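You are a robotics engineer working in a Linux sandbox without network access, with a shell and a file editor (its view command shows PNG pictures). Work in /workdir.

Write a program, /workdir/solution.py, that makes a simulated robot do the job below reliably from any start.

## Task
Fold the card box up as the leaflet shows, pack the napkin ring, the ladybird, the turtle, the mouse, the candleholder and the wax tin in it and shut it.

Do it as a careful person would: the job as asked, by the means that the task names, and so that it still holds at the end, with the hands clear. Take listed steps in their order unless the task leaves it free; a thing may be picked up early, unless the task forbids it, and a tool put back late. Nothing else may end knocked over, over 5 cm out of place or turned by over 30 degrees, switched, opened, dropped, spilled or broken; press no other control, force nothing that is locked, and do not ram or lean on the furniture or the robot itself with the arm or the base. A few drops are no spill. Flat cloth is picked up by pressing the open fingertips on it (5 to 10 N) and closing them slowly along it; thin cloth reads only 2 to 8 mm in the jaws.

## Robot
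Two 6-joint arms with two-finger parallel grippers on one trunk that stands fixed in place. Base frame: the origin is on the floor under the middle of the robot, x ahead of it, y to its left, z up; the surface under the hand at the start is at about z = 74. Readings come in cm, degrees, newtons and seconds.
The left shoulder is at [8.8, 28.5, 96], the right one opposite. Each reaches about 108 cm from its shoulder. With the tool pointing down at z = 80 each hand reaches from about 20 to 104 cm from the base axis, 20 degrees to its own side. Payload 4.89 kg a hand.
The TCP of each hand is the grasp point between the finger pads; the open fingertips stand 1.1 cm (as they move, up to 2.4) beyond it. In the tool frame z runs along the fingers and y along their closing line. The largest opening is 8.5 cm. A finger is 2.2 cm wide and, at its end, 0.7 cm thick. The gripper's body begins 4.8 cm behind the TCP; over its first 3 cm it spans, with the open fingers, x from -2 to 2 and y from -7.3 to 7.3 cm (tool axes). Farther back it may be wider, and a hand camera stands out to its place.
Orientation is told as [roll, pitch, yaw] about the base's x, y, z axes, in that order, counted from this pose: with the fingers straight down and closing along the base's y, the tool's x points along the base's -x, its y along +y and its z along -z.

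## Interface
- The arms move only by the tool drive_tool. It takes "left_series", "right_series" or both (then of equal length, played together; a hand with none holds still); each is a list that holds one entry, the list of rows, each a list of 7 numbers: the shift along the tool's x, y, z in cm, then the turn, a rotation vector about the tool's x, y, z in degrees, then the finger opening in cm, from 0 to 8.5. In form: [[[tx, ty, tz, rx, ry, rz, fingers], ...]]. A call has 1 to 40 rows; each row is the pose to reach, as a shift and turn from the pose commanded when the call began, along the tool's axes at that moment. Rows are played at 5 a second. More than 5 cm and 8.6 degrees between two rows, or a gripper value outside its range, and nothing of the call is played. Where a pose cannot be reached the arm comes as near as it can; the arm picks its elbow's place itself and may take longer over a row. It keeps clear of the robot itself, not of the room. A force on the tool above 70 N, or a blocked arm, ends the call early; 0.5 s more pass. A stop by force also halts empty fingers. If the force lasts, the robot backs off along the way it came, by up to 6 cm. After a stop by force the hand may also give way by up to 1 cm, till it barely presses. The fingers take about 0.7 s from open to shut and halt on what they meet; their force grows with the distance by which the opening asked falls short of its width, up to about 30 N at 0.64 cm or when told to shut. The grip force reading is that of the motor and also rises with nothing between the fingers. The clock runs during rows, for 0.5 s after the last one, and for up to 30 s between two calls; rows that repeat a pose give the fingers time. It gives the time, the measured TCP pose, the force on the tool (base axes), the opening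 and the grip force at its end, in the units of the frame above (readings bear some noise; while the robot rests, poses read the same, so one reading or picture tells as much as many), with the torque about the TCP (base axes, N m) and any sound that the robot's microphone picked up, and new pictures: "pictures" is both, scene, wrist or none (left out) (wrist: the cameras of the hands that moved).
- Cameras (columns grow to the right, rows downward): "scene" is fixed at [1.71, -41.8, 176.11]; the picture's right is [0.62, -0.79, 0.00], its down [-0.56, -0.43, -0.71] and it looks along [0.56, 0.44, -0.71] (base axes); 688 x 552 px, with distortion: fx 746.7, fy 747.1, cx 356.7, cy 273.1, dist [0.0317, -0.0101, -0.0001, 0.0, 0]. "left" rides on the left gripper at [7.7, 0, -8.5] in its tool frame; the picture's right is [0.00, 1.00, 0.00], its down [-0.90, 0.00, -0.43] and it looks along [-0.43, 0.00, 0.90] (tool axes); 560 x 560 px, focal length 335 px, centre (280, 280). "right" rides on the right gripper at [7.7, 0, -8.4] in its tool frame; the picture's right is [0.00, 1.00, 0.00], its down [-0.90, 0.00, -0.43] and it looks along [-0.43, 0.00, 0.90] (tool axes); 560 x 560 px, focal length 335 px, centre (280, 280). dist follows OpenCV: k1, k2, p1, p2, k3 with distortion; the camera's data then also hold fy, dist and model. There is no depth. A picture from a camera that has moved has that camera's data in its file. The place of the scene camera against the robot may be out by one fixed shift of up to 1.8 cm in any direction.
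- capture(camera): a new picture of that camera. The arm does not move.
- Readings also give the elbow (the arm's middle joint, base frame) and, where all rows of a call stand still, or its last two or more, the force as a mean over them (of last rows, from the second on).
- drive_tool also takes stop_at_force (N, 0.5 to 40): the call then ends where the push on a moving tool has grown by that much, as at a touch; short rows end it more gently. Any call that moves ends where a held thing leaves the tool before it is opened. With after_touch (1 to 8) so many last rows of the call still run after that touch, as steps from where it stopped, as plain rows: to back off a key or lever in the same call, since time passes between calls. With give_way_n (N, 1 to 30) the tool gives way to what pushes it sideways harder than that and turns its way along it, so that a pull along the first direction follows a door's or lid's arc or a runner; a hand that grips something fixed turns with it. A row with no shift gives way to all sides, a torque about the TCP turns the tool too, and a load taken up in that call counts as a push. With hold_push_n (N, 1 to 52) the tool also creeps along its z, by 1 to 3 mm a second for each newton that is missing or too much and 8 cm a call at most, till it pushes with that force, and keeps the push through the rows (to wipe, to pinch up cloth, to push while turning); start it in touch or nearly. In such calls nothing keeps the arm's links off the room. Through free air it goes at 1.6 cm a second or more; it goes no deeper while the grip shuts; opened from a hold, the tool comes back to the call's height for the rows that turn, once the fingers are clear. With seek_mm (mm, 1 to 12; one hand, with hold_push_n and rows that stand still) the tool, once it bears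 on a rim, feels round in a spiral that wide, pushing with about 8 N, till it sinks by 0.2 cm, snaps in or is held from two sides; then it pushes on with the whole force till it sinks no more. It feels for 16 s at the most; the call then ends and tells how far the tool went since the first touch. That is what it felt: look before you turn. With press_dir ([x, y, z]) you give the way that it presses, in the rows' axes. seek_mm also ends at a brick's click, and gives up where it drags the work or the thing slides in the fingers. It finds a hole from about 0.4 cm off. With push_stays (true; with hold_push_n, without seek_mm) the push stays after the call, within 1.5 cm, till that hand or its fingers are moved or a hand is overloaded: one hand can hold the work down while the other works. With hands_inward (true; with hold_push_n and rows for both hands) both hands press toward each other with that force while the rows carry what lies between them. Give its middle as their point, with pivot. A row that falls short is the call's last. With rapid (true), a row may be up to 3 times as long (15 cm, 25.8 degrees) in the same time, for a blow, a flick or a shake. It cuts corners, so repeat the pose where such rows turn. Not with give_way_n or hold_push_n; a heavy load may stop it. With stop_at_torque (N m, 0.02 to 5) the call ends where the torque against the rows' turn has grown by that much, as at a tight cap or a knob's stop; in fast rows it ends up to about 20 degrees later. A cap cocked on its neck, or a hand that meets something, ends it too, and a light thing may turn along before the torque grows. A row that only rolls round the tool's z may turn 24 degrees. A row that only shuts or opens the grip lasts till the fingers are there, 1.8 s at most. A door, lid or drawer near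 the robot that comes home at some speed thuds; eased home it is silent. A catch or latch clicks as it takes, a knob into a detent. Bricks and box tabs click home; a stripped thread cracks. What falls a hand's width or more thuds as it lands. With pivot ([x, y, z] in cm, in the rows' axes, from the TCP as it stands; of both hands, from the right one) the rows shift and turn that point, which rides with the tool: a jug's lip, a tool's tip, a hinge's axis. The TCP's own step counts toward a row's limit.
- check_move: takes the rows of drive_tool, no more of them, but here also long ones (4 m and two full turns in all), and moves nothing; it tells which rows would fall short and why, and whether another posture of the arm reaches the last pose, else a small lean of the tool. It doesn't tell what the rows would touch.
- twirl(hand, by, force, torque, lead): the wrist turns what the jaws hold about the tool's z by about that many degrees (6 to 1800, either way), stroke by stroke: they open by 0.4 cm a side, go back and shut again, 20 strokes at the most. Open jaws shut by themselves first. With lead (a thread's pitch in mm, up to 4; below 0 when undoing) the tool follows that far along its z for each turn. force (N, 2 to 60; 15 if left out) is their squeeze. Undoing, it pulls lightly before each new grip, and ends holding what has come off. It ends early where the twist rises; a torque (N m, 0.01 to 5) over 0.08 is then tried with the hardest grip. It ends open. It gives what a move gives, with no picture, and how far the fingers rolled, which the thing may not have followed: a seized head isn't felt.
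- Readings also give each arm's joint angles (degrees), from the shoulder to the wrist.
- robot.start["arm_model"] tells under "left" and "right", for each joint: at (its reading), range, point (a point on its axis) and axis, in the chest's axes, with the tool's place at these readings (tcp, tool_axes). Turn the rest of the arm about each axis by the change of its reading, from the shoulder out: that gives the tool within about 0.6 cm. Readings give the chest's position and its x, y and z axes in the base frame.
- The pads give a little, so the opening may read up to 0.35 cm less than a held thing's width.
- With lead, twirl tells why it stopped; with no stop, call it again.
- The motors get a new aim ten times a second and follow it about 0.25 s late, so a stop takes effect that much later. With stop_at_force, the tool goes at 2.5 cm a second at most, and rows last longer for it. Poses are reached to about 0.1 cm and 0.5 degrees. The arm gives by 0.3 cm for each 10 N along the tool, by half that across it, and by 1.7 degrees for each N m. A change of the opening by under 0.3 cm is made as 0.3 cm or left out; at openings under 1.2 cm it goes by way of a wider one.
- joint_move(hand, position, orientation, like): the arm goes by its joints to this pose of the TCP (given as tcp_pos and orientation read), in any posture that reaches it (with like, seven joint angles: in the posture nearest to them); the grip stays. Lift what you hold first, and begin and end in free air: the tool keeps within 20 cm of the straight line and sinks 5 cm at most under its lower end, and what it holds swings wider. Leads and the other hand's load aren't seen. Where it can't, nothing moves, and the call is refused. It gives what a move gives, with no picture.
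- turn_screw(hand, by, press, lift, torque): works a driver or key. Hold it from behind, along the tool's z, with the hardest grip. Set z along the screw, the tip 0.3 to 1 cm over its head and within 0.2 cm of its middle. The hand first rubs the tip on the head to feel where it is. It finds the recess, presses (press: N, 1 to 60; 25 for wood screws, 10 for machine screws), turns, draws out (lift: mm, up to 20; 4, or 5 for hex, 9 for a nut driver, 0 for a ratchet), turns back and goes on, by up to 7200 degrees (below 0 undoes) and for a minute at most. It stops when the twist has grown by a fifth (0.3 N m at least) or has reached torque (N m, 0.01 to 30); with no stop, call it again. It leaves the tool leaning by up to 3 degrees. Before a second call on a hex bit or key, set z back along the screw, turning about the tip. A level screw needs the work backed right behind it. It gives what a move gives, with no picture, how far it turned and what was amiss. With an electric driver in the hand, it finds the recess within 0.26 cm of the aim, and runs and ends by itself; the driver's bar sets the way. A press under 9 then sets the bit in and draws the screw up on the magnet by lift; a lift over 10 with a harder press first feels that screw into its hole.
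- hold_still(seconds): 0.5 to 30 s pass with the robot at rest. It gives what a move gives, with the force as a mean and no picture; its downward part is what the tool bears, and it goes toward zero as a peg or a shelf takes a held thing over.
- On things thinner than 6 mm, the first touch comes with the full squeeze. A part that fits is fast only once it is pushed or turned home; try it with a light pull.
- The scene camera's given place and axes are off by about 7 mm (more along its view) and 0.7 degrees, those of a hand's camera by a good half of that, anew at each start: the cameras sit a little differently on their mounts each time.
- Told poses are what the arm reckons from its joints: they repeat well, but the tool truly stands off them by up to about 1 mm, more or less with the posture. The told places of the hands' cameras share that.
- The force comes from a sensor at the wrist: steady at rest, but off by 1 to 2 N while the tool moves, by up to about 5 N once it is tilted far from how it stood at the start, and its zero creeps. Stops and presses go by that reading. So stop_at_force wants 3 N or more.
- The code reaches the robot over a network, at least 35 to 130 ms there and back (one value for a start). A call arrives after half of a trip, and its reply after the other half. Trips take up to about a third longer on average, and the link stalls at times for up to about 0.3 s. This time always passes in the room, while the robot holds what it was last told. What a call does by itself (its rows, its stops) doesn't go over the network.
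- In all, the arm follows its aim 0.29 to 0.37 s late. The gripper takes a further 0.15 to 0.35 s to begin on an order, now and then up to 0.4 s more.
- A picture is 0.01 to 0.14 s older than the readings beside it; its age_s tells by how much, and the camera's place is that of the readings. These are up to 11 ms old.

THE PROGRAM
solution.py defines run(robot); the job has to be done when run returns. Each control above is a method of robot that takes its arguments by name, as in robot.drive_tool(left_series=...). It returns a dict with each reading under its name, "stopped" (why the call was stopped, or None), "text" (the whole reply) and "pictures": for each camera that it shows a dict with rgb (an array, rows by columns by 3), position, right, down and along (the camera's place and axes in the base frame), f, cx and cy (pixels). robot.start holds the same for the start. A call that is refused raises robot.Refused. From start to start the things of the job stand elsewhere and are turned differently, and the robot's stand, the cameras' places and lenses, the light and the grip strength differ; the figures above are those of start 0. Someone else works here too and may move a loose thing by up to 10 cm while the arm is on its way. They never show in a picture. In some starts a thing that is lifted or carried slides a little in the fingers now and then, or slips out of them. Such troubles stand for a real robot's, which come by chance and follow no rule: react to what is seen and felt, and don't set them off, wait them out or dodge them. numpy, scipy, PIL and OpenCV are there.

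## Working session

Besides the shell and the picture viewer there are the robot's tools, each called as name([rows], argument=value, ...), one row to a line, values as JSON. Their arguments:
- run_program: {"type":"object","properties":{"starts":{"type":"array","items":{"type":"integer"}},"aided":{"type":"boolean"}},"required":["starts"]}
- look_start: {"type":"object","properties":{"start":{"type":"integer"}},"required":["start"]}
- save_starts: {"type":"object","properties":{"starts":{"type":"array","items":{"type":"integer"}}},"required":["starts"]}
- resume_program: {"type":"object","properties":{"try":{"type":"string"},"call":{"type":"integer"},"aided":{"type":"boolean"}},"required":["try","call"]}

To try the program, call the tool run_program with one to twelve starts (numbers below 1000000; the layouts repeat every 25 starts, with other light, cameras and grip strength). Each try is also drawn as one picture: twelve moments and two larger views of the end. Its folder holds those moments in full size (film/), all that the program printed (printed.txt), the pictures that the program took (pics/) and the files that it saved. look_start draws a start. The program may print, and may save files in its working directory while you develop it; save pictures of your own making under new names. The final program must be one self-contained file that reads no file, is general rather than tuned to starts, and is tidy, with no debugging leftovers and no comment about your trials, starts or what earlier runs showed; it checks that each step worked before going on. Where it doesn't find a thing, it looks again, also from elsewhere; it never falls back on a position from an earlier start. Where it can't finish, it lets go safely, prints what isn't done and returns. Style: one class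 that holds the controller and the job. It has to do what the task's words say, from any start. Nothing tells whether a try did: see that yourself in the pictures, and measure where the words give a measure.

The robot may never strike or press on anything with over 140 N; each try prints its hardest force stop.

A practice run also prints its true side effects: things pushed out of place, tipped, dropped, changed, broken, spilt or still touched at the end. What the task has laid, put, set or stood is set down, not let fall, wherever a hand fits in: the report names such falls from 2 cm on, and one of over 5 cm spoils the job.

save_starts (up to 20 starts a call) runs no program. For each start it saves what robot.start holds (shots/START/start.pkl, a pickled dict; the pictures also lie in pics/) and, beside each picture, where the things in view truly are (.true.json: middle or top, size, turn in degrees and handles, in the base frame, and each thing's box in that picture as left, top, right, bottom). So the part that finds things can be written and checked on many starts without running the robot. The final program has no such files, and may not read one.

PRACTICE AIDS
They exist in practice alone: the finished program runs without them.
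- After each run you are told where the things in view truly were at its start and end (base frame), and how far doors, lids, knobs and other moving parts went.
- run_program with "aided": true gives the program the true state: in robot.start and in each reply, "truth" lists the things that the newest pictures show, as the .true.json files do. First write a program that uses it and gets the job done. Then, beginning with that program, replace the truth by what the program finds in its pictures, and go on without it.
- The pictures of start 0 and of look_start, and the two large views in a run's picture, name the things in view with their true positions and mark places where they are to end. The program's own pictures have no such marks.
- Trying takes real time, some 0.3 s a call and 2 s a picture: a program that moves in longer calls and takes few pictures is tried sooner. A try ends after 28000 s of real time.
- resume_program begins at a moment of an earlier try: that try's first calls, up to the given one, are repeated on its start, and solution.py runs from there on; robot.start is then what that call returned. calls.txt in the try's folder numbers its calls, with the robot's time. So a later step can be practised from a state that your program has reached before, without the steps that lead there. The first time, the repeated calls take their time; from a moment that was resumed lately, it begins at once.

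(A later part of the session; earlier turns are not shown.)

View /workdir/v/a.png

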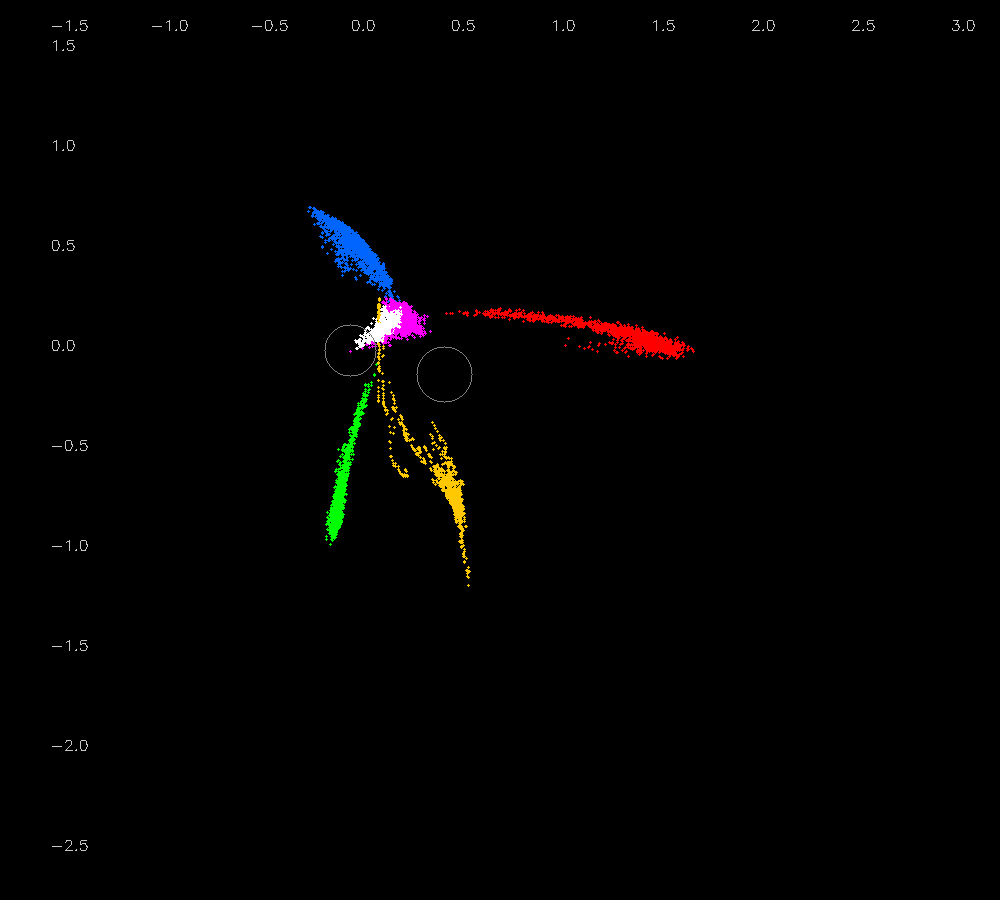

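```bash
cd /workdir && wc -l src/*.py && cat src/a_head.py src/b_motion.py
```

```text
  153 src/a_head.py
  182 src/b_motion.py
  309 src/c_vision.py
  106 src/d_plan.py
   78 src/dev.py
  266 src/e_fold.py
  187 src/f_pack.py
   64 src/g_job.py
 1345 total
"""Folds a flat mailer box, packs six small things in it and shuts the lid.

Units are cm, degrees, newtons and seconds. The box frame has its origin on the table under the
middle of the box floor, v toward the lid, u across it (away from the robot) and z up. A hand's
pose is seven numbers: TCP x, y, z, yaw, the lean of its body toward x and y, and the opening.
A step that does not go as planned raises RuntimeError and is tried again after a fresh look.
"""
from functools import partial

import cv2
import numpy as np
from scipy import ndimage
from scipy.optimize import least_squares
from scipy.spatial.transform import Rotation

HANDS = ("left", "right")
UP = np.array([0.0, 0.0, 1.0])
TOOL_DOWN = np.diag([-1.0, 1.0, -1.0])
OPEN = 8.5
REACH = 80.6  # longest span from shoulder to wrist that is used
CARD = 0.3
WALL = 5.15  # height of the rolled front wall

# Panel: parent, a point of its hinge, the way from the hinge to its free edge, its flat outline.
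PANELS = {
    "floor": (None, None, None, [(-9.15, -8.65), (9.15, -8.65), (9.15, 8.65), (-9.15, 8.65)]),
    "front": ("floor", (0, -8.65), (0, -1), [(-9.2, -8.65), (9.2, -8.65), (9.2, -13.47), (-9.2, -13.47)]),
    "rim": ("front", (0, -13.47), (0, -1), [(-8.95, -13.47), (8.95, -13.47), (8.95, -14.16), (-8.95, -14.16)]),
    "inner": ("rim", (0, -14.16), (0, -1), [
        (-8.95, -14.16), (-8.6, -18.9), (-6.6, -18.9), (-6.6, -19.2), (-3.2, -19.2), (-3.2, -18.9),
        (3.2, -18.9), (3.2, -19.2), (6.6, -19.2), (6.6, -18.9), (8.6, -18.9), (8.95, -14.16)]),
    "back": ("floor", (0, 8.65), (0, 1), [(-9.2, 8.65), (9.2, 8.65), (9.2, 13.47), (-9.2, 13.47)]),
    "lid": ("back", (0, 13.47), (0, 1), [(-8.7, 13.47), (8.7, 13.47), (8.7, 29.76), (-8.7, 29.76)]),
    "flap": ("lid", (0, 29.76), (0, 1), [(-8.28, 29.76), (8.28, 29.76), (7.1, 33.75), (-7.1, 33.75)]),
}
SIDES = {"near": -1, "far": 1}
for side, sign in SIDES.items():
    for part, parent, hinge, way, corners in (
        ("side", "floor", (9.15, 0), (1, 0), [(9.15, -8.32), (13.98, -8.32), (13.98, 8.32), (9.15, 8.32)]),
        ("front ear", side + " side", (0, -8.32), (0, -1),
         [(9.5, -8.32), (9.5, -14.42), (12.8, -14.42), (13.8, -12.4), (13.8, -8.32)]),
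        ("back ear", side + " side", (0, 8.32), (0, 1),
         [(9.5, 8.32), (9.5, 13.85), (12.8, 13.85), (13.8, 11.8), (13.8, 8.32)]),
        ("wing", "lid", (8.7, 0), (1, 0), [(8.7, 14.0), (9.4, 14.1), (10.2, 14.6), (11.1, 15.5), (11.9, 16.8),
                                           (12.75, 18.3), (12.75, 27.5), (8.7, 29.13)]),
    ):
        PANELS[f"{side} {part}"] = (parent, (hinge[0] * sign, hinge[1]), (way[0] * sign, way[1]),
                                    [(u * sign, v) for u, v in corners])

# Things in packing order. Seen from above each is an oval, a ring or a hexagon of one colour with
# the half axes "body", at the height "level". "size" is its whole length and its gripped width.
# "slot" is its place in the box: u, v and the yaw of its long axis.
THINGS = {
    "napkin ring": dict(colour="silver", shape="ring", body=(2.15, 2.15), level=2.0, size=(4.3, 4.1),
                        slot=(5.6, -2.7, 0)),
    "ladybird": dict(colour="red", shape="oval", body=(2.3, 1.5), level=0.9, size=(5.8, 3.0),
                     slot=(-4.6, 4.3, 90)),
    "turtle": dict(colour="lime", shape="oval", body=(2.5, 1.6), level=0.9, size=(5.9, 3.3),
                   slot=(0.9, 3.6, 90)),
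    "mouse": dict(colour="silver", shape="oval", body=(2.25, 1.45), level=1.0, size=(5.9, 3.1),
                  slot=(-0.4, -3.4, 90)),
    "candleholder": dict(colour="brass", shape="hexagon", body=(2.1, 2.1), level=1.0, size=(4.2, 3.6),
                         slot=(5.5, 3.4, 0)),
    "wax tin": dict(colour="blue", shape="disc", body=(2.2, 2.2), level=1.0, size=(4.4, 4.4),
                    slot=(-5.4, -2.7, 0)),
}

# What each stage of the work needs, in the box frame. Rectangles (half width, first v, last v) give
# the box's "body" and what must be "clear" of other things. "rests" must lie over the table. The
# flap edge "brink" must not lie just at the table's edge. "keys" are the hands' farthest poses
# (hand, u, v, z, yaw, lean, toward).
STAGES = {
    "tray": dict(body=[(14.2, -14.6, 29.5), (9.1, -19.4, 34)],
                 clear=[(14.6, -15, 34.5), (9.6, -20, 0), (18, -1, 6), (3, -23.5, 0)],
                 rests=[(-8.2, -9), (0, -22), (16.5, 2.5), (0, 27)], brink=(-14, 2.5),
                 keys=[("left", 15.9, 2.5, 0, -90, 0, 0), ("right", 0, -5, 5, 0, 0, 0),
                       ("right", 13, -11, 1, 0, 18, -150)]),
    "lid": dict(body=[(9.6, -9.1, 14), (13, 14, 34)],
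                clear=[(12.3, -12, 12), (17, 12, 38)],
                rests=[(-8.2, -9), (-7, 29), (15.5, 23.5), (0, 35.5)], brink=(-12.75, 23.5),
                keys=[("left", 14.7, 23.5, 0, -90, 0, 0), ("right", 2, 19, 0.6, 0, 35, -90),
                      ("right", 5.5, 3.4, 0.8, 0, 4, -145)]),
}


def spin(vector):
    """The rotation matrix of a rotation vector in degrees."""
    return cv2.Rodrigues(np.radians(np.asarray(vector, float)))[0]


def unit(degrees):
    return np.array([np.cos(np.radians(degrees)), np.sin(np.radians(degrees))])


def bearing(vector):
    return float(np.degrees(np.arctan2(vector[1], vector[0])))


def wrap(degrees, period=360):
    return (degrees + period / 2) % period - period / 2


def to_world(place, points):
    """Plane points given in the frame of place (x, y, yaw), in the base frame."""
    c, s = unit(place[2])
    return np.asarray(points, float) @ np.array([[c, s], [-s, c]]) + place[:2]


def to_local(place, points):
    c, s = unit(place[2])
    return (np.asarray(points, float) - place[:2]) @ np.array([[c, -s], [s, c]])


def gap(points, half_x, half_y):
    """Signed distances of points from a rectangle round the origin."""
    beyond = np.abs(points) - [half_x, half_y]
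    return np.linalg.norm(np.maximum(beyond, 0), axis=-1) + np.minimum(beyond.max(-1), 0)


def sample(image, pixels):
    pixels = pixels.astype(np.float32)
    return cv2.remap(image.astype(np.float32), pixels[..., 0], pixels[..., 1], cv2.INTER_LINEAR)


def attitude(pose):
    """The tool's axes at a pose."""
    return spin([-pose[5], pose[4], 0]) @ spin(UP * pose[3]) @ TOOL_DOWN


def finger_reach(jaw):
    """How far the fingertips stand beyond the TCP at an opening."""
    return np.interp(jaw, [0, 2, 4, 6, 7.5, OPEN], [2.42, 2.38, 2.2, 1.86, 1.46, 1.1])


def fingertip(pose):
    return pose[:3] + attitude(pose)[:, 2] * finger_reach(pose[6])


def posed(tip, yaw=0, lean=(0, 0), jaw=0, across=0):
    """The pose that has at tip the point of the fingertips `across` along their closing line."""
    pose = np.r_[0.0, 0.0, 0.0, yaw, lean, jaw]
    pose[:3] = tip - attitude(pose) @ [0, across, finger_reach(jaw)]
    return pose


def shifted(pose, by):
    return pose + np.r_[by, 0, 0, 0, 0]


def opened(pose, jaw):
    return np.r_[pose[:6], jaw]


class BoxPacker:
    """The controller of both arms and the job."""

    def __init__(self, robot):
        self.robot = robot
        self.reply = robot.start
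        self.arms = robot.start["arm_model"]
        self.aim = {hand: self.measured(hand, 0) for hand in HANDS}
        self.zero = {hand: np.zeros(3) for hand in HANDS}
        self.mount = {hand: np.zeros(6) for hand in HANDS}
        self.sounds = ""
        self.carried = None  # the hand that holds a thing, and the pose at which it took it
        self.table = 74.0
        self.outline = None  # the table top's corners
        self.clutter = self.tall = np.zeros((0, 2))
        self.box = np.zeros(3)  # x, y, yaw
        self.fold = dict.fromkeys(PANELS, 0.0)
        self.stage = None
        self.things = {}  # name: x, y, yaw
        self.packed = []

    # ------------------------------------------------------------------ arms

    def measured(self, hand, near_yaw):
        axes = Rotation.from_euler("xyz", self.reply[hand + "_orientation"], degrees=True).as_matrix() @ TOOL_DOWN
        back = -axes[:, 2]
        lean = unit(bearing(back)) * np.degrees(np.arctan2(np.hypot(*back[:2]), back[2]))
        yaw = bearing(-spin([lean[1], -lean[0], 0]) @ axes[:, 0])
        width = np.clip(self.reply[hand + "_width"], 0, OPEN)
        return np.r_[self.reply[hand + "_tcp_pos"], near_yaw + wrap(yaw - near_yaw), lean, width]

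    def tare(self, hand):
        self.zero[hand] = np.array(self.reply[hand + "_force"], float)

    def force(self, hand):
        return np.array(self.reply[hand + "_force"], float) - self.zero[hand]

    def give(self, hand, force):
        """How far the arm, as it stands, yields to a force on the tool."""
        arm, angles = self.arms[hand], self.reply[hand + "_joint angles"]
        axes, origin, lines = np.eye(3), np.zeros(3), []
        for joint in (0, 1, 3, 4, 5, 6):
            axis, point = np.array(arm["axis"][joint]), np.array(arm["point"][joint])
            lines.append((axes @ axis, axes @ point + origin))
            turn = spin(axis * (angles[joint] - arm["at"][joint]))
            origin, axes = origin + axes @ (point - turn @ point), axes @ turn
        tcp = axes @ arm["tcp"] + origin
        levers = np.array([np.cross(axis, tcp - point) for axis, point in lines]).T / 100
        along = attitude(self.aim[hand])[:, 2]
        joints = (levers * [0.036, 0.033, 0.025, 0.16, 0.15, 0.15]) @ levers.T
        return (joints + 0.0158 * np.eye(3) + 0.013 * np.outer(along, along)) @ force

    def shoulder(self, hand):
        return np.add(self.arms[hand]["point"][0], self.reply["chest position"])

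    def posture(self, hand, pose):
        """The span from shoulder to wrist and the wrist's roll that a pose takes."""
        axes = attitude(pose)
        wrist = pose[:3] - 24.21 * axes[:, 2] - self.shoulder(hand)
        offset = 13.4 if hand == "right" else -13.4
        heading = bearing(wrist) - np.degrees(np.arcsin(offset / np.hypot(*wrist[:2])))
        normal = np.r_[unit(heading + 90), 0]
        link = np.cross(axes[:, 2], normal)
        link /= np.linalg.norm(link)
        roll = bearing([-link @ axes[:, 0], link @ axes[:, 1]])
        plain = pose[3] - heading
        return np.linalg.norm(wrist - 10 * link - offset * normal), plain + wrap(abs(roll) * np.sign(plain) - plain)

    def reaches(self, hand, pose, spare=0.0):
        span, roll = self.posture(hand, pose)
        return span <= REACH - spare and abs(roll) <= 171

    def leaned(self, hand, pose, spare=0.0):
        """The pose, leaned about the fingertips toward the shoulder as far as the reach asks for."""
        tip = fingertip(pose)
        home = unit(bearing(self.shoulder(hand) - tip))
        for extra in range(50):
            trial = posed(tip, pose[3], pose[4:6] + home * extra, pose[6])
            if self.posture(hand, trial)[0] <= REACH - spare:
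                break
        return trial

    def drive(self, hands, rows, **options):
        """One call of drive_tool. Gives the reason if it was stopped."""
        series = {}
        for i, hand in enumerate(hands):
            axes = attitude(self.aim[hand])
            series[hand + "_series"] = [[[
                *(axes.T @ (pose[:3] - self.aim[hand][:3])).tolist(),
                *Rotation.from_matrix(axes.T @ attitude(pose)).as_rotvec(degrees=True).tolist(),
                float(np.clip(pose[6], 0, OPEN))] for pose in rows[:, i]]]
        self.reply = self.robot.drive_tool(**series, pictures="none", **options)
        self.sounds += "".join(line for line in self.reply["text"].splitlines() if line.startswith("heard"))
        stopped = self.reply["stopped"]
        for i, hand in enumerate(hands):
            self.aim[hand] = rows[-1, i].copy()
            reached = self.measured(hand, rows[-1, i, 3])
            slack = 0.9 + 0.05 * np.linalg.norm(self.reply[hand + "_force"])
            if not stopped and np.linalg.norm(reached[:3] - self.aim[hand][:3]) > slack:
                stopped = f"the {hand} hand fell short"
        if stopped:
            for hand in hands:
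                self.aim[hand][:6] = self.measured(hand, self.aim[hand][3])[:6]
        return stopped

    def play(self, paths, step=4.0, swing=7.5, guard=None):
        """Moves hands together through lists of poses. With guard, tells whether a touch ended it."""
        hands = list(paths)
        marks = np.array([[self.aim[hand], *paths[hand]] for hand in hands]).swapaxes(0, 1)
        rows = []
        for start, end in zip(marks, marks[1:]):
            change = end - start
            length = np.linalg.norm(change[:, :3], axis=1).max() / step
            angle = (np.abs(change[:, 3]) + np.linalg.norm(change[:, 4:6], axis=1)).max() / swing
            rows.extend(np.linspace(start, end, int(max(length, angle, 0.5) + 0.999) + 1)[1:])
        rows = np.array(rows)
        while len(rows):
            stopped = self.drive(hands, rows[:40], **({"stop_at_force": guard} if guard else {}))
            if not stopped:
                rows = rows[40:]
            elif "left the tool" in stopped and not self.carried:
                # Lifting open fingers off the card can be taken for losing a held thing.
                return self.play({hand: paths[hand][-1:] for hand in hands}, step, swing, guard)
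            elif guard and "left the tool" not in stopped and "fell short" not in stopped:
                return True
            else:
                raise RuntimeError(stopped)
        return False

    def go(self, hand, *poses, **options):
        return self.play({hand: poses}, **options)

    def grip(self, hand, jaw):
        self.go(hand, *[opened(self.aim[hand], jaw)] * 4)
        return self.reply[hand + "_width"]

    def wait(self, seconds):
        self.reply = self.robot.hold_still(seconds=seconds)

    def raised(self, hand, pose, height):
        """The pose with the fingertips at least this high over the table."""
        return self.leaned(hand, shifted(pose, UP * max(0, self.table + height - fingertip(pose)[2])))

    def travel(self, hand, goal, height=9.0):
        """Goes up, across at a safe height and down to the goal."""
        first, last = self.raised(hand, self.aim[hand], height), self.raised(hand, goal, height)
        between = [self.leaned(hand, pose) for pose in np.linspace(first, last, 4)[1:-1]]
        self.go(hand, first, *between, last, goal)

    def park(self, hand):
        spot = np.r_[self.shoulder(hand)[:2] * [1, 1.1 if hand == "left" else 0.6] + [54, 0], self.table + 24]
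        self.travel(hand, posed(spot, jaw=OPEN), 16)

    def at(self, u, v, z, yaw=0, lean=0, toward=0, jaw=0, across=0, box=None):
        """A pose given in the box frame; the hand's body leans toward that bearing."""
        box = self.box if box is None else box
        tip = np.r_[to_world(box, (u, v)), self.table + z]
        return posed(tip, yaw + box[2], lean * unit(toward + box[2]), jaw, across)

    def along(self, u, v, z):
        """A direction or force given in the box frame."""
        return spin(UP * self.box[2]) @ [u, v, z]

    def approach(self, hand, contact, height=9.0):
        """Brings the fingers' lowest corner to just over the height of contact. Gives the touching pose."""
        axes = attitude(contact)
        contact = shifted(contact, UP * (1.1 * abs(axes[2, 0]) + (0.65 + contact[6] / 2) * abs(axes[2, 1])))
        self.travel(hand, self.raised(hand, contact, fingertip(contact)[2] - self.table + 6), height)
        if self.go(hand, shifted(contact, UP * 0.6), guard=6):
            raise RuntimeError("something is under the fingers")
        self.tare(hand)
        return contact

    def press(self, hand, contact, push, against=(0, 0)):
        """Presses the box down, braced against the sideways push that the other hand will give."""
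        self.go(hand, contact, shifted(contact, -self.give(hand, self.along(*against, push))), step=0.4)
        if self.force(hand)[2] < 0.55 * push:
            raise RuntimeError("the holding hand does not bear on the box")

    def hold(self, hand, contact, push=33, against=(0, 0), height=9.0):
        self.press(hand, self.approach(hand, contact, height), push, against)
```

```bash
cd /workdir && cat src/c_vision.py
```

```text
    # ------------------------------------------------------------------ pictures

    def snap(self, hand):
        """Takes a picture with a hand's camera (fingers open) and sorts its pixels by colour."""
        return self.sorted_view(hand, self.robot.capture(camera=hand)["pictures"][hand])

    @staticmethod
    def sorted_view(hand, picture):
        rgb = cv2.GaussianBlur(picture["rgb"].astype(np.float32), (0, 0), 0.7) + 2
        logs = np.log(cv2.GaussianBlur(rgb, (0, 0), 1.2))
        hue = logs[..., ::2] - logs[..., 1:2]
        seen = np.zeros(hue.shape[:2], bool)
        seen[2:322, 2:-2] = seen[2:470, 185:375] = True  # what the fingers leave free
        lit = seen & (logs[..., 1] > np.log(24))
        greens = hue[lit & (abs(hue[..., 0] + 0.29) < 0.21) & (abs(hue[..., 1] + 0.22) < 0.25)]
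        if len(greens) < 2000:
            raise RuntimeError("the picture does not show the table")
        cast = np.median(greens, axis=0)
        for radius in (0.1, 0.05):
            cast = np.median(greens[np.linalg.norm(greens - cast, axis=1) < radius], axis=0)
        red, blue = np.moveaxis(hue - cast, 2, 0)
        colours = dict(
            table=np.hypot(red, blue) < 0.13,
            card=np.hypot(red - 0.49, (blue + 0.15) * 0.9) < 0.17,
            silver=(abs(red - 0.24) < 0.15) & (abs(blue - 0.16) < 0.12),
            brass=((blue < -0.36) & (red > 0.14)) | (rgb[..., :2].min(2) > 240),
            lime=(blue < -0.25) & (red < 0.12),
            blue=(blue > 0.27) & (red < 0.22),
            red=(red > 0.75) & (blue > -0.25))
        return dict({name: mask & lit for name, mask in colours.items()}, hand=hand, seen=seen,
                    warmth=rgb[..., 0] - np.exp(cast[0] - cast[1] + 0.34) * rgb[..., 2],
                    position=np.array(picture["position"], float), focal=picture["f"],
                    axes=np.array([picture["right"], picture["down"], picture["along"]], float).T,
                    centre=np.array([picture["cx"], picture["cy"]]) - 0.5)

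    def view_from(self, hand, pose, height=16):
        self.travel(hand, self.leaned(hand, opened(pose, OPEN)), height)
        self.go(hand, self.aim[hand])
        return self.snap(hand)

    def project(self, view, points, mounts=None):
        mount = (mounts or self.mount)[view["hand"]]
        local = (points - view["position"] - view["axes"] @ mount[:3]) @ view["axes"] @ spin(mount[3:])
        return view["centre"] + view["focal"] * local[..., :2] / np.maximum(local[..., 2:], 1)

    def grid(self, z, step, low=(40, -70), high=(125, 85)):
        x, y = np.meshgrid(np.arange(low[0], high[0], step), np.arange(low[1], high[1], step), indexing="ij")
        return np.dstack([x, y, np.full(x.shape, self.table + z)])

    def overhead(self, views, colour, grid):
        """Where any of the views shows a colour, drawn on a level grid."""
        return np.max([sample(view[colour], self.project(view, grid)) for view in views], axis=0)

    # ------------------------------------------------------------------ seeing the box

    def frames(self, box, fold, table=None):
        """For each panel the rotation and shift that take its flat outline to the base frame."""
        frames = {}
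        for name, (parent, hinge, way, _) in PANELS.items():
            if parent is None:
                frames[name] = spin(UP * box[2]), np.r_[box[:2], (table or self.table) + CARD / 2]
            else:
                axes, origin = frames[parent]
                turn, point = spin(np.array([way[1], -way[0], 0]) * fold[name]), np.r_[hinge, 0.0]
                frames[name] = axes @ turn, origin + axes @ (point - turn @ point)
        return frames

    @staticmethod
    def faces(frames):
        return [np.array([(u, v, z) for u, v in PANELS[name][3]]) @ axes.T + origin
                for name, (axes, origin) in frames.items() for z in (-CARD / 2, CARD / 2)]

    def silhouette(self, view, frames):
        mask = np.zeros(view["seen"].shape, np.uint8)
        for face in self.faces(frames):
            cv2.fillPoly(mask, [np.round(self.project(view, face) * 16).astype(np.int32)], 1, shift=4)
        return mask

    def match_edges(self, view, frames, span):
        """Pairs points of the model's silhouette with card edges up to span pixels away.

        Gives the pairs of each panel and the number of points that the picture contradicts.
        """
        mask = self.silhouette(view, frames)
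        ground = view["table"] | view["silver"]
        steps = np.arange(-span - 3, span + 3.1, 0.5)
        pairs, clashes = [], 0
        for name, (axes, origin) in frames.items():
            corners = np.array([(u, v, 0.0) for u, v in PANELS[name][3]])
            edges = [(a, b - a, np.linalg.norm(b - a)) for a, b in zip(corners, np.roll(corners, -1, 0))]
            marks = [(a + way * t / length, way / length) for a, way, length in edges if length > 1
                     for t in np.linspace(0.45, length - 0.45, int(length / 0.7))]
            points, ways = map(np.array, zip(*marks))
            world = points @ axes.T + origin
            pixels = self.project(view, world)
            tangents = self.project(view, world + 0.1 * ways @ axes.T) - pixels
            normals = tangents[:, ::-1] * [1, -1] / (np.linalg.norm(tangents, axis=1, keepdims=True) + 1e-9)

            def profile(image, offsets):
                return sample(image, pixels[:, None] + normals[:, None] * np.array(offsets)[:, None])

            normals *= np.where(np.diff(profile(mask, [-5, 5])) > 0, -1, 1)
            outward = ((self.project(view, world + 0.1 * axes[:, 2]) - pixels) * normals).sum(1)
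            points[:, 2] = np.sign(outward) * CARD / 2
            pixels = self.project(view, points @ axes.T + origin)
            usable = ((profile(mask, [2.5, 5, 8]).max(1) < 0.5) & (profile(mask, [-2, -5]).min(1) > 0.5)
                      & (profile(view["seen"], [-6, 6]).min(1) > 0.99))
            warmth, card, bare = (profile(image, steps) for image in (view["warmth"], view["card"], ground))
            crossing = (warmth[:, 6:-7] > 0) & (warmth[:, 7:-6] <= 0) & (card[:, :-13] > 0.5) & (bare[:, 13:] > 0.5)
            hit = usable & crossing.any(1)
            index = np.where(crossing, abs(steps[6:-7]), np.inf).argmin(1)[:, None] + 6
            before, after = np.take_along_axis(warmth, index, 1), np.take_along_axis(warmth, index + 1, 1)
            offsets = steps[index] + 0.5 * before / np.maximum(before - after, 1e-6)
            pairs.append((name, points[hit], (pixels + normals * offsets)[hit], normals[hit]))
            wrong = (profile(view["table"], [-5, -3]).min(1) > 0.5) | (profile(view["card"], [3, 5]).min(1) > 0.5)
            clashes += int((usable & ~hit & wrong).sum())
        return pairs, clashes

    def fit_box(self, views, spans=(8, 4, 3), unsure=(), table_spread=None):
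        """Fits the box's place and its folds to the views; with table_spread also cameras and table."""
        names = [name for name in PANELS if abs(self.fold[name]) > 5 or name in unsure]
        prior = np.r_[self.box, [self.fold[name] for name in names]]
        spread = np.r_[50, 50, 200, [12 if name in unsure else 2 for name in names]]
        if table_spread:
            prior, spread = np.r_[prior, np.zeros(12), self.table], np.r_[spread, np.full(12, 0.3), table_spread]

        def unpack(x):
            fold = {**self.fold, **dict(zip(names, x[3:]))}
            mounts = dict(zip(HANDS, x[-13:-1].reshape(2, 6))) if table_spread else self.mount
            return fold, mounts, self.frames(x[:3], fold, x[-1] if table_spread else None)

        def misses(x):
            _, mounts, frames = unpack(x)
            result = []
            for view, (pairs, _) in zip(views, matches):
                world = np.vstack([points @ frames[name][0].T + frames[name][1] for name, points, _, _ in pairs])
                pixels, normals = (np.vstack([pair[i] for pair in pairs]) for i in (2, 3))
                result.append(((self.project(view, world, mounts) - pixels) * normals).sum(1))
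            return np.concatenate(result)

        x = prior
        for span in spans:
            _, self.mount, frames = unpack(x)
            matches = [self.match_edges(view, frames, span) for view in views]
            x = least_squares(lambda x: np.r_[misses(x), 2 * (x - prior) / spread], x, loss="soft_l1").x
        errors = np.abs(misses(x))
        good = int((errors < 1.5).sum())
        bad = len(errors) - good + sum(clashes for _, clashes in matches)
        if good < 30 or bad > 0.25 * good:
            raise RuntimeError("the box does not look as expected")
        self.box, (self.fold, self.mount, _) = x[:3], unpack(x)
        if table_spread:
            self.table = x[-1]

    def guess_fold(self, views, name, angles):
        """Sets a fold to the angle, of those given, that explains the views; the first is expected."""
        def mismatch(angle):
            frames = self.frames(self.box, {**self.fold, name: angle})
            return sum(np.where(self.silhouette(view, frames), view["table"] | view["silver"], view["card"]).sum()
                       for view in views)
        self.fold[name] = float(angles[np.argmin([mismatch(angle) - 150 * (angle == angles[0]) for angle in angles])])

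    def search_box(self, views):
        """Finds the box anywhere on the table."""
        step, half = 0.5, 72
        grid = self.grid(CARD, step)
        evidence = np.pad(self.overhead(views, "card", grid) - self.overhead(views, "table", grid), half)
        best = -np.inf
        for yaw in range(-180, 180, 3):
            shape = np.zeros((2 * half + 1,) * 2, np.float32)
            for face in self.faces(self.frames((0, 0, yaw), self.fold)):
                cv2.fillPoly(shape, [np.round(face[:, 1::-1] / step + half).astype(np.int32)], 1)
            scores = cv2.matchTemplate(evidence, 2 * shape - cv2.dilate(shape, np.ones((7, 7))), cv2.TM_CCORR)
            if scores.max() > best:
                best = scores.max()
                self.box = np.r_[grid[np.unravel_index(scores.argmax(), scores.shape)][:2], yaw]

    def inspect(self, hand, u, v, yaw, expect=None, height=23):
        """Looks at the box from above and refits it. expect: the panels just folded and their angles."""
        view = self.view_from(hand, self.at(u, v, height, yaw, jaw=OPEN), 9)
        for name, angle in (expect or {}).items():
            self.guess_fold([view], name, [angle, *range(-40 if "ear" in name else 0, 111, 10)])
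        self.fit_box([view], unsure=expect or ())
        return view

    # ------------------------------------------------------------------ seeing the table and the things

    def find(self, name, view, near=None, within=3.0, floor=0.0):
        """The best match of a thing in a view, anywhere or near a point: its score and (x, y, yaw)."""
        thing = THINGS[name]
        (length, width), shape = thing["body"], thing["shape"]
        step = 0.25 if near is None else 0.1
        bounds = () if near is None else (near[:2] - within - 3.6, near[:2] + within + 3.6)
        grid = self.grid(floor + thing["level"], step, *bounds)
        own = self.overhead([view], thing["colour"], grid)
        if shape in ("disc", "hexagon"):  # bridge the label or the bore
            bridge = cv2.getStructuringElement(cv2.MORPH_ELLIPSE, (int(1.7 / step) * 2 + 1,) * 2)
            own = cv2.morphologyEx(own, cv2.MORPH_CLOSE, bridge)
        crowded = 1 - self.overhead([view], "table", grid) - self.overhead([view], "card", grid)
        half = int(3.6 / step)
        offsets = np.moveaxis(np.mgrid[-half:half + 1, -half:half + 1], 0, 2) * step
        centres = grid[half:-half, half:-half, :2]
        taken = np.zeros(centres.shape[:2])
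        for other, place in self.things.items():
            if other != name:
                taken += np.linalg.norm(centres - place[:2], axis=2) < 2.0

        def mean(image, weights):
            return cv2.matchTemplate(image, (weights / weights.sum()).astype(np.float32), cv2.TM_CCORR)

        best = -np.inf, None
        for yaw in np.arange(0, {"oval": 180, "hexagon": 60}.get(shape, 1), 15 if near is None else 3):
            x, y = np.moveaxis(to_local((0, 0, yaw), offsets), 2, 0)
            radius = np.hypot(x * width / length, y)
            if shape == "hexagon":
                radius *= np.cos(np.radians(wrap(np.degrees(np.arctan2(y, x)) - 90, 60))) / np.cos(np.pi / 6)
            body = np.clip((width - radius) / step + 0.5, 0, 1)
            scores = -taken - 0.5 * mean(own, abs(radius - width - 0.5) < 0.5)
            scores -= 0.7 * mean(crowded, abs(radius - width - 0.75) < 0.25)
            if shape == "ring":
                body *= np.clip((radius - width + 0.45) / step + 0.5, 0, 1)
                scores -= mean(own, radius < 0.6 * width)
            scores += mean(own, body)
            if scores.max() > best[0]:
                best = scores.max(), np.r_[centres[np.unravel_index(scores.argmax(), scores.shape)], yaw]
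        return best

    def find_things(self, views):
        """Finds the things that are not packed; one that is not seen is forgotten."""
        self.things = {name: self.things[name] for name in self.packed}
        for name in sorted(THINGS.keys() - self.things.keys(), key=lambda name: (name == "mouse", name)):
            found = [self.find(name, view) for view in views]
            middle = np.median([place[:2] for place in self.things.values()] or [self.box[:2]], axis=0)
            score, place = max(found, key=lambda match: match[0] - 0.004 * np.linalg.norm(match[1][:2] - middle))
            if score > 0.55:
                self.things[name] = place

    def map_table(self, views):
        """Notes the table top's outline and whatever else stands on it."""
        step = 0.5
        grid = self.grid(0, step)
        frames = self.frames(self.box, self.fold)
        for view in views:
            view["beside"] = view["seen"] & (cv2.dilate(self.silhouette(view, frames), np.ones((13, 13))) == 0)
        bare = self.overhead(views, "table", grid) > 0.5
        top = grid[ndimage.binary_opening(bare, np.ones((7, 7)))][:, :2]
        self.outline = cv2.convexHull(top.astype(np.float32))[:, 0].astype(float)
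        covered = (self.overhead(views, "beside", grid) > 0.99) & ~bare & (self.inside_table(grid[..., :2]) > 1.5)
        for place in self.things.values():
            covered &= np.linalg.norm(grid[..., :2] - place[:2], axis=2) > 3.6
        covered = ndimage.binary_opening(covered, np.ones((3, 3)))
        labels, _ = ndimage.label(covered)
        large = covered & (np.bincount(labels.ravel())[labels] * step ** 2 > 250)
        self.clutter = grid[::2, ::2, :2][covered[::2, ::2]]
        self.tall = grid[::2, ::2, :2][large[::2, ::2]]

    def inside_table(self, points):
        """How far points lie inside the table's edges."""
        ways = np.roll(self.outline, -1, 0) - self.outline
        normals = ways[:, ::-1] * [-1, 1] / np.linalg.norm(ways, axis=1, keepdims=True)
        normals *= np.sign(((self.outline.mean(0) - self.outline) * normals).sum(1, keepdims=True))
        return (points @ normals.T - (self.outline * normals).sum(1)).min(-1)

    def high_views(self, aside=0.0):
        """Pictures of the whole table from both hands."""
        for hand in HANDS:
            self.go(hand, self.raised(hand, self.aim[hand], 16))
        views = []
        for x, lean in ((80, -12), (66, 0)):
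            goals = {hand: posed(np.r_[x, y + aside, self.table + 37], lean=(lean, 0), jaw=OPEN)
                     for hand, y in zip(HANDS, (24, -18))}
            self.play({hand: [self.leaned(hand, goal)] * 2 for hand, goal in goals.items()})
            views += [self.snap(hand) for hand in HANDS]
        return views

    def survey(self):
        """Finds the box, the things and the free table anew."""
        views = self.high_views()
        try:
            self.fit_box(views)
        except RuntimeError:
            self.search_box(views)
            self.fit_box(views, (14, 8, 4, 3))
        self.find_things(views)
        for aside in (-12, 10):
            if len(self.things) < len(THINGS):
                views += self.high_views(aside)
                self.find_things(views)
        self.map_table(views)

    def calibrate(self):
        """Fits the cameras' mounts to the flat blank and feels for the table's height."""
        views = self.high_views()
        self.search_box(views)
        self.fit_box(views, (14, 8, 4, 3), table_spread=2.0)
        x, y = min(self.box[0], 76), self.box[1]
        for hand, other, stops in (("right", "left", ((-16, 0), (-12, 80))), ("left", "right", ((8, -75), (4, 70)))):
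            self.park(other)
            for aside, yaw in stops:
                views.append(self.view_from(hand, posed(np.r_[x - 2, y + aside, self.table + 24], yaw, jaw=OPEN)))
        self.fit_box(views, table_spread=2.0)
        over = self.leaned("left", posed(np.r_[self.box[:2], self.table + 2]))
        self.travel("left", over)
        if not self.go("left", shifted(over, -3.5 * UP), step=0.15, guard=4):
            raise RuntimeError("the table is not felt")
        self.table = fingertip(self.measured("left", 0))[2] - CARD
        views.append(self.view_from("left", posed(np.r_[x, y + 4, self.table + 26], jaw=OPEN)))
        self.fit_box(views, table_spread=0.01)
```

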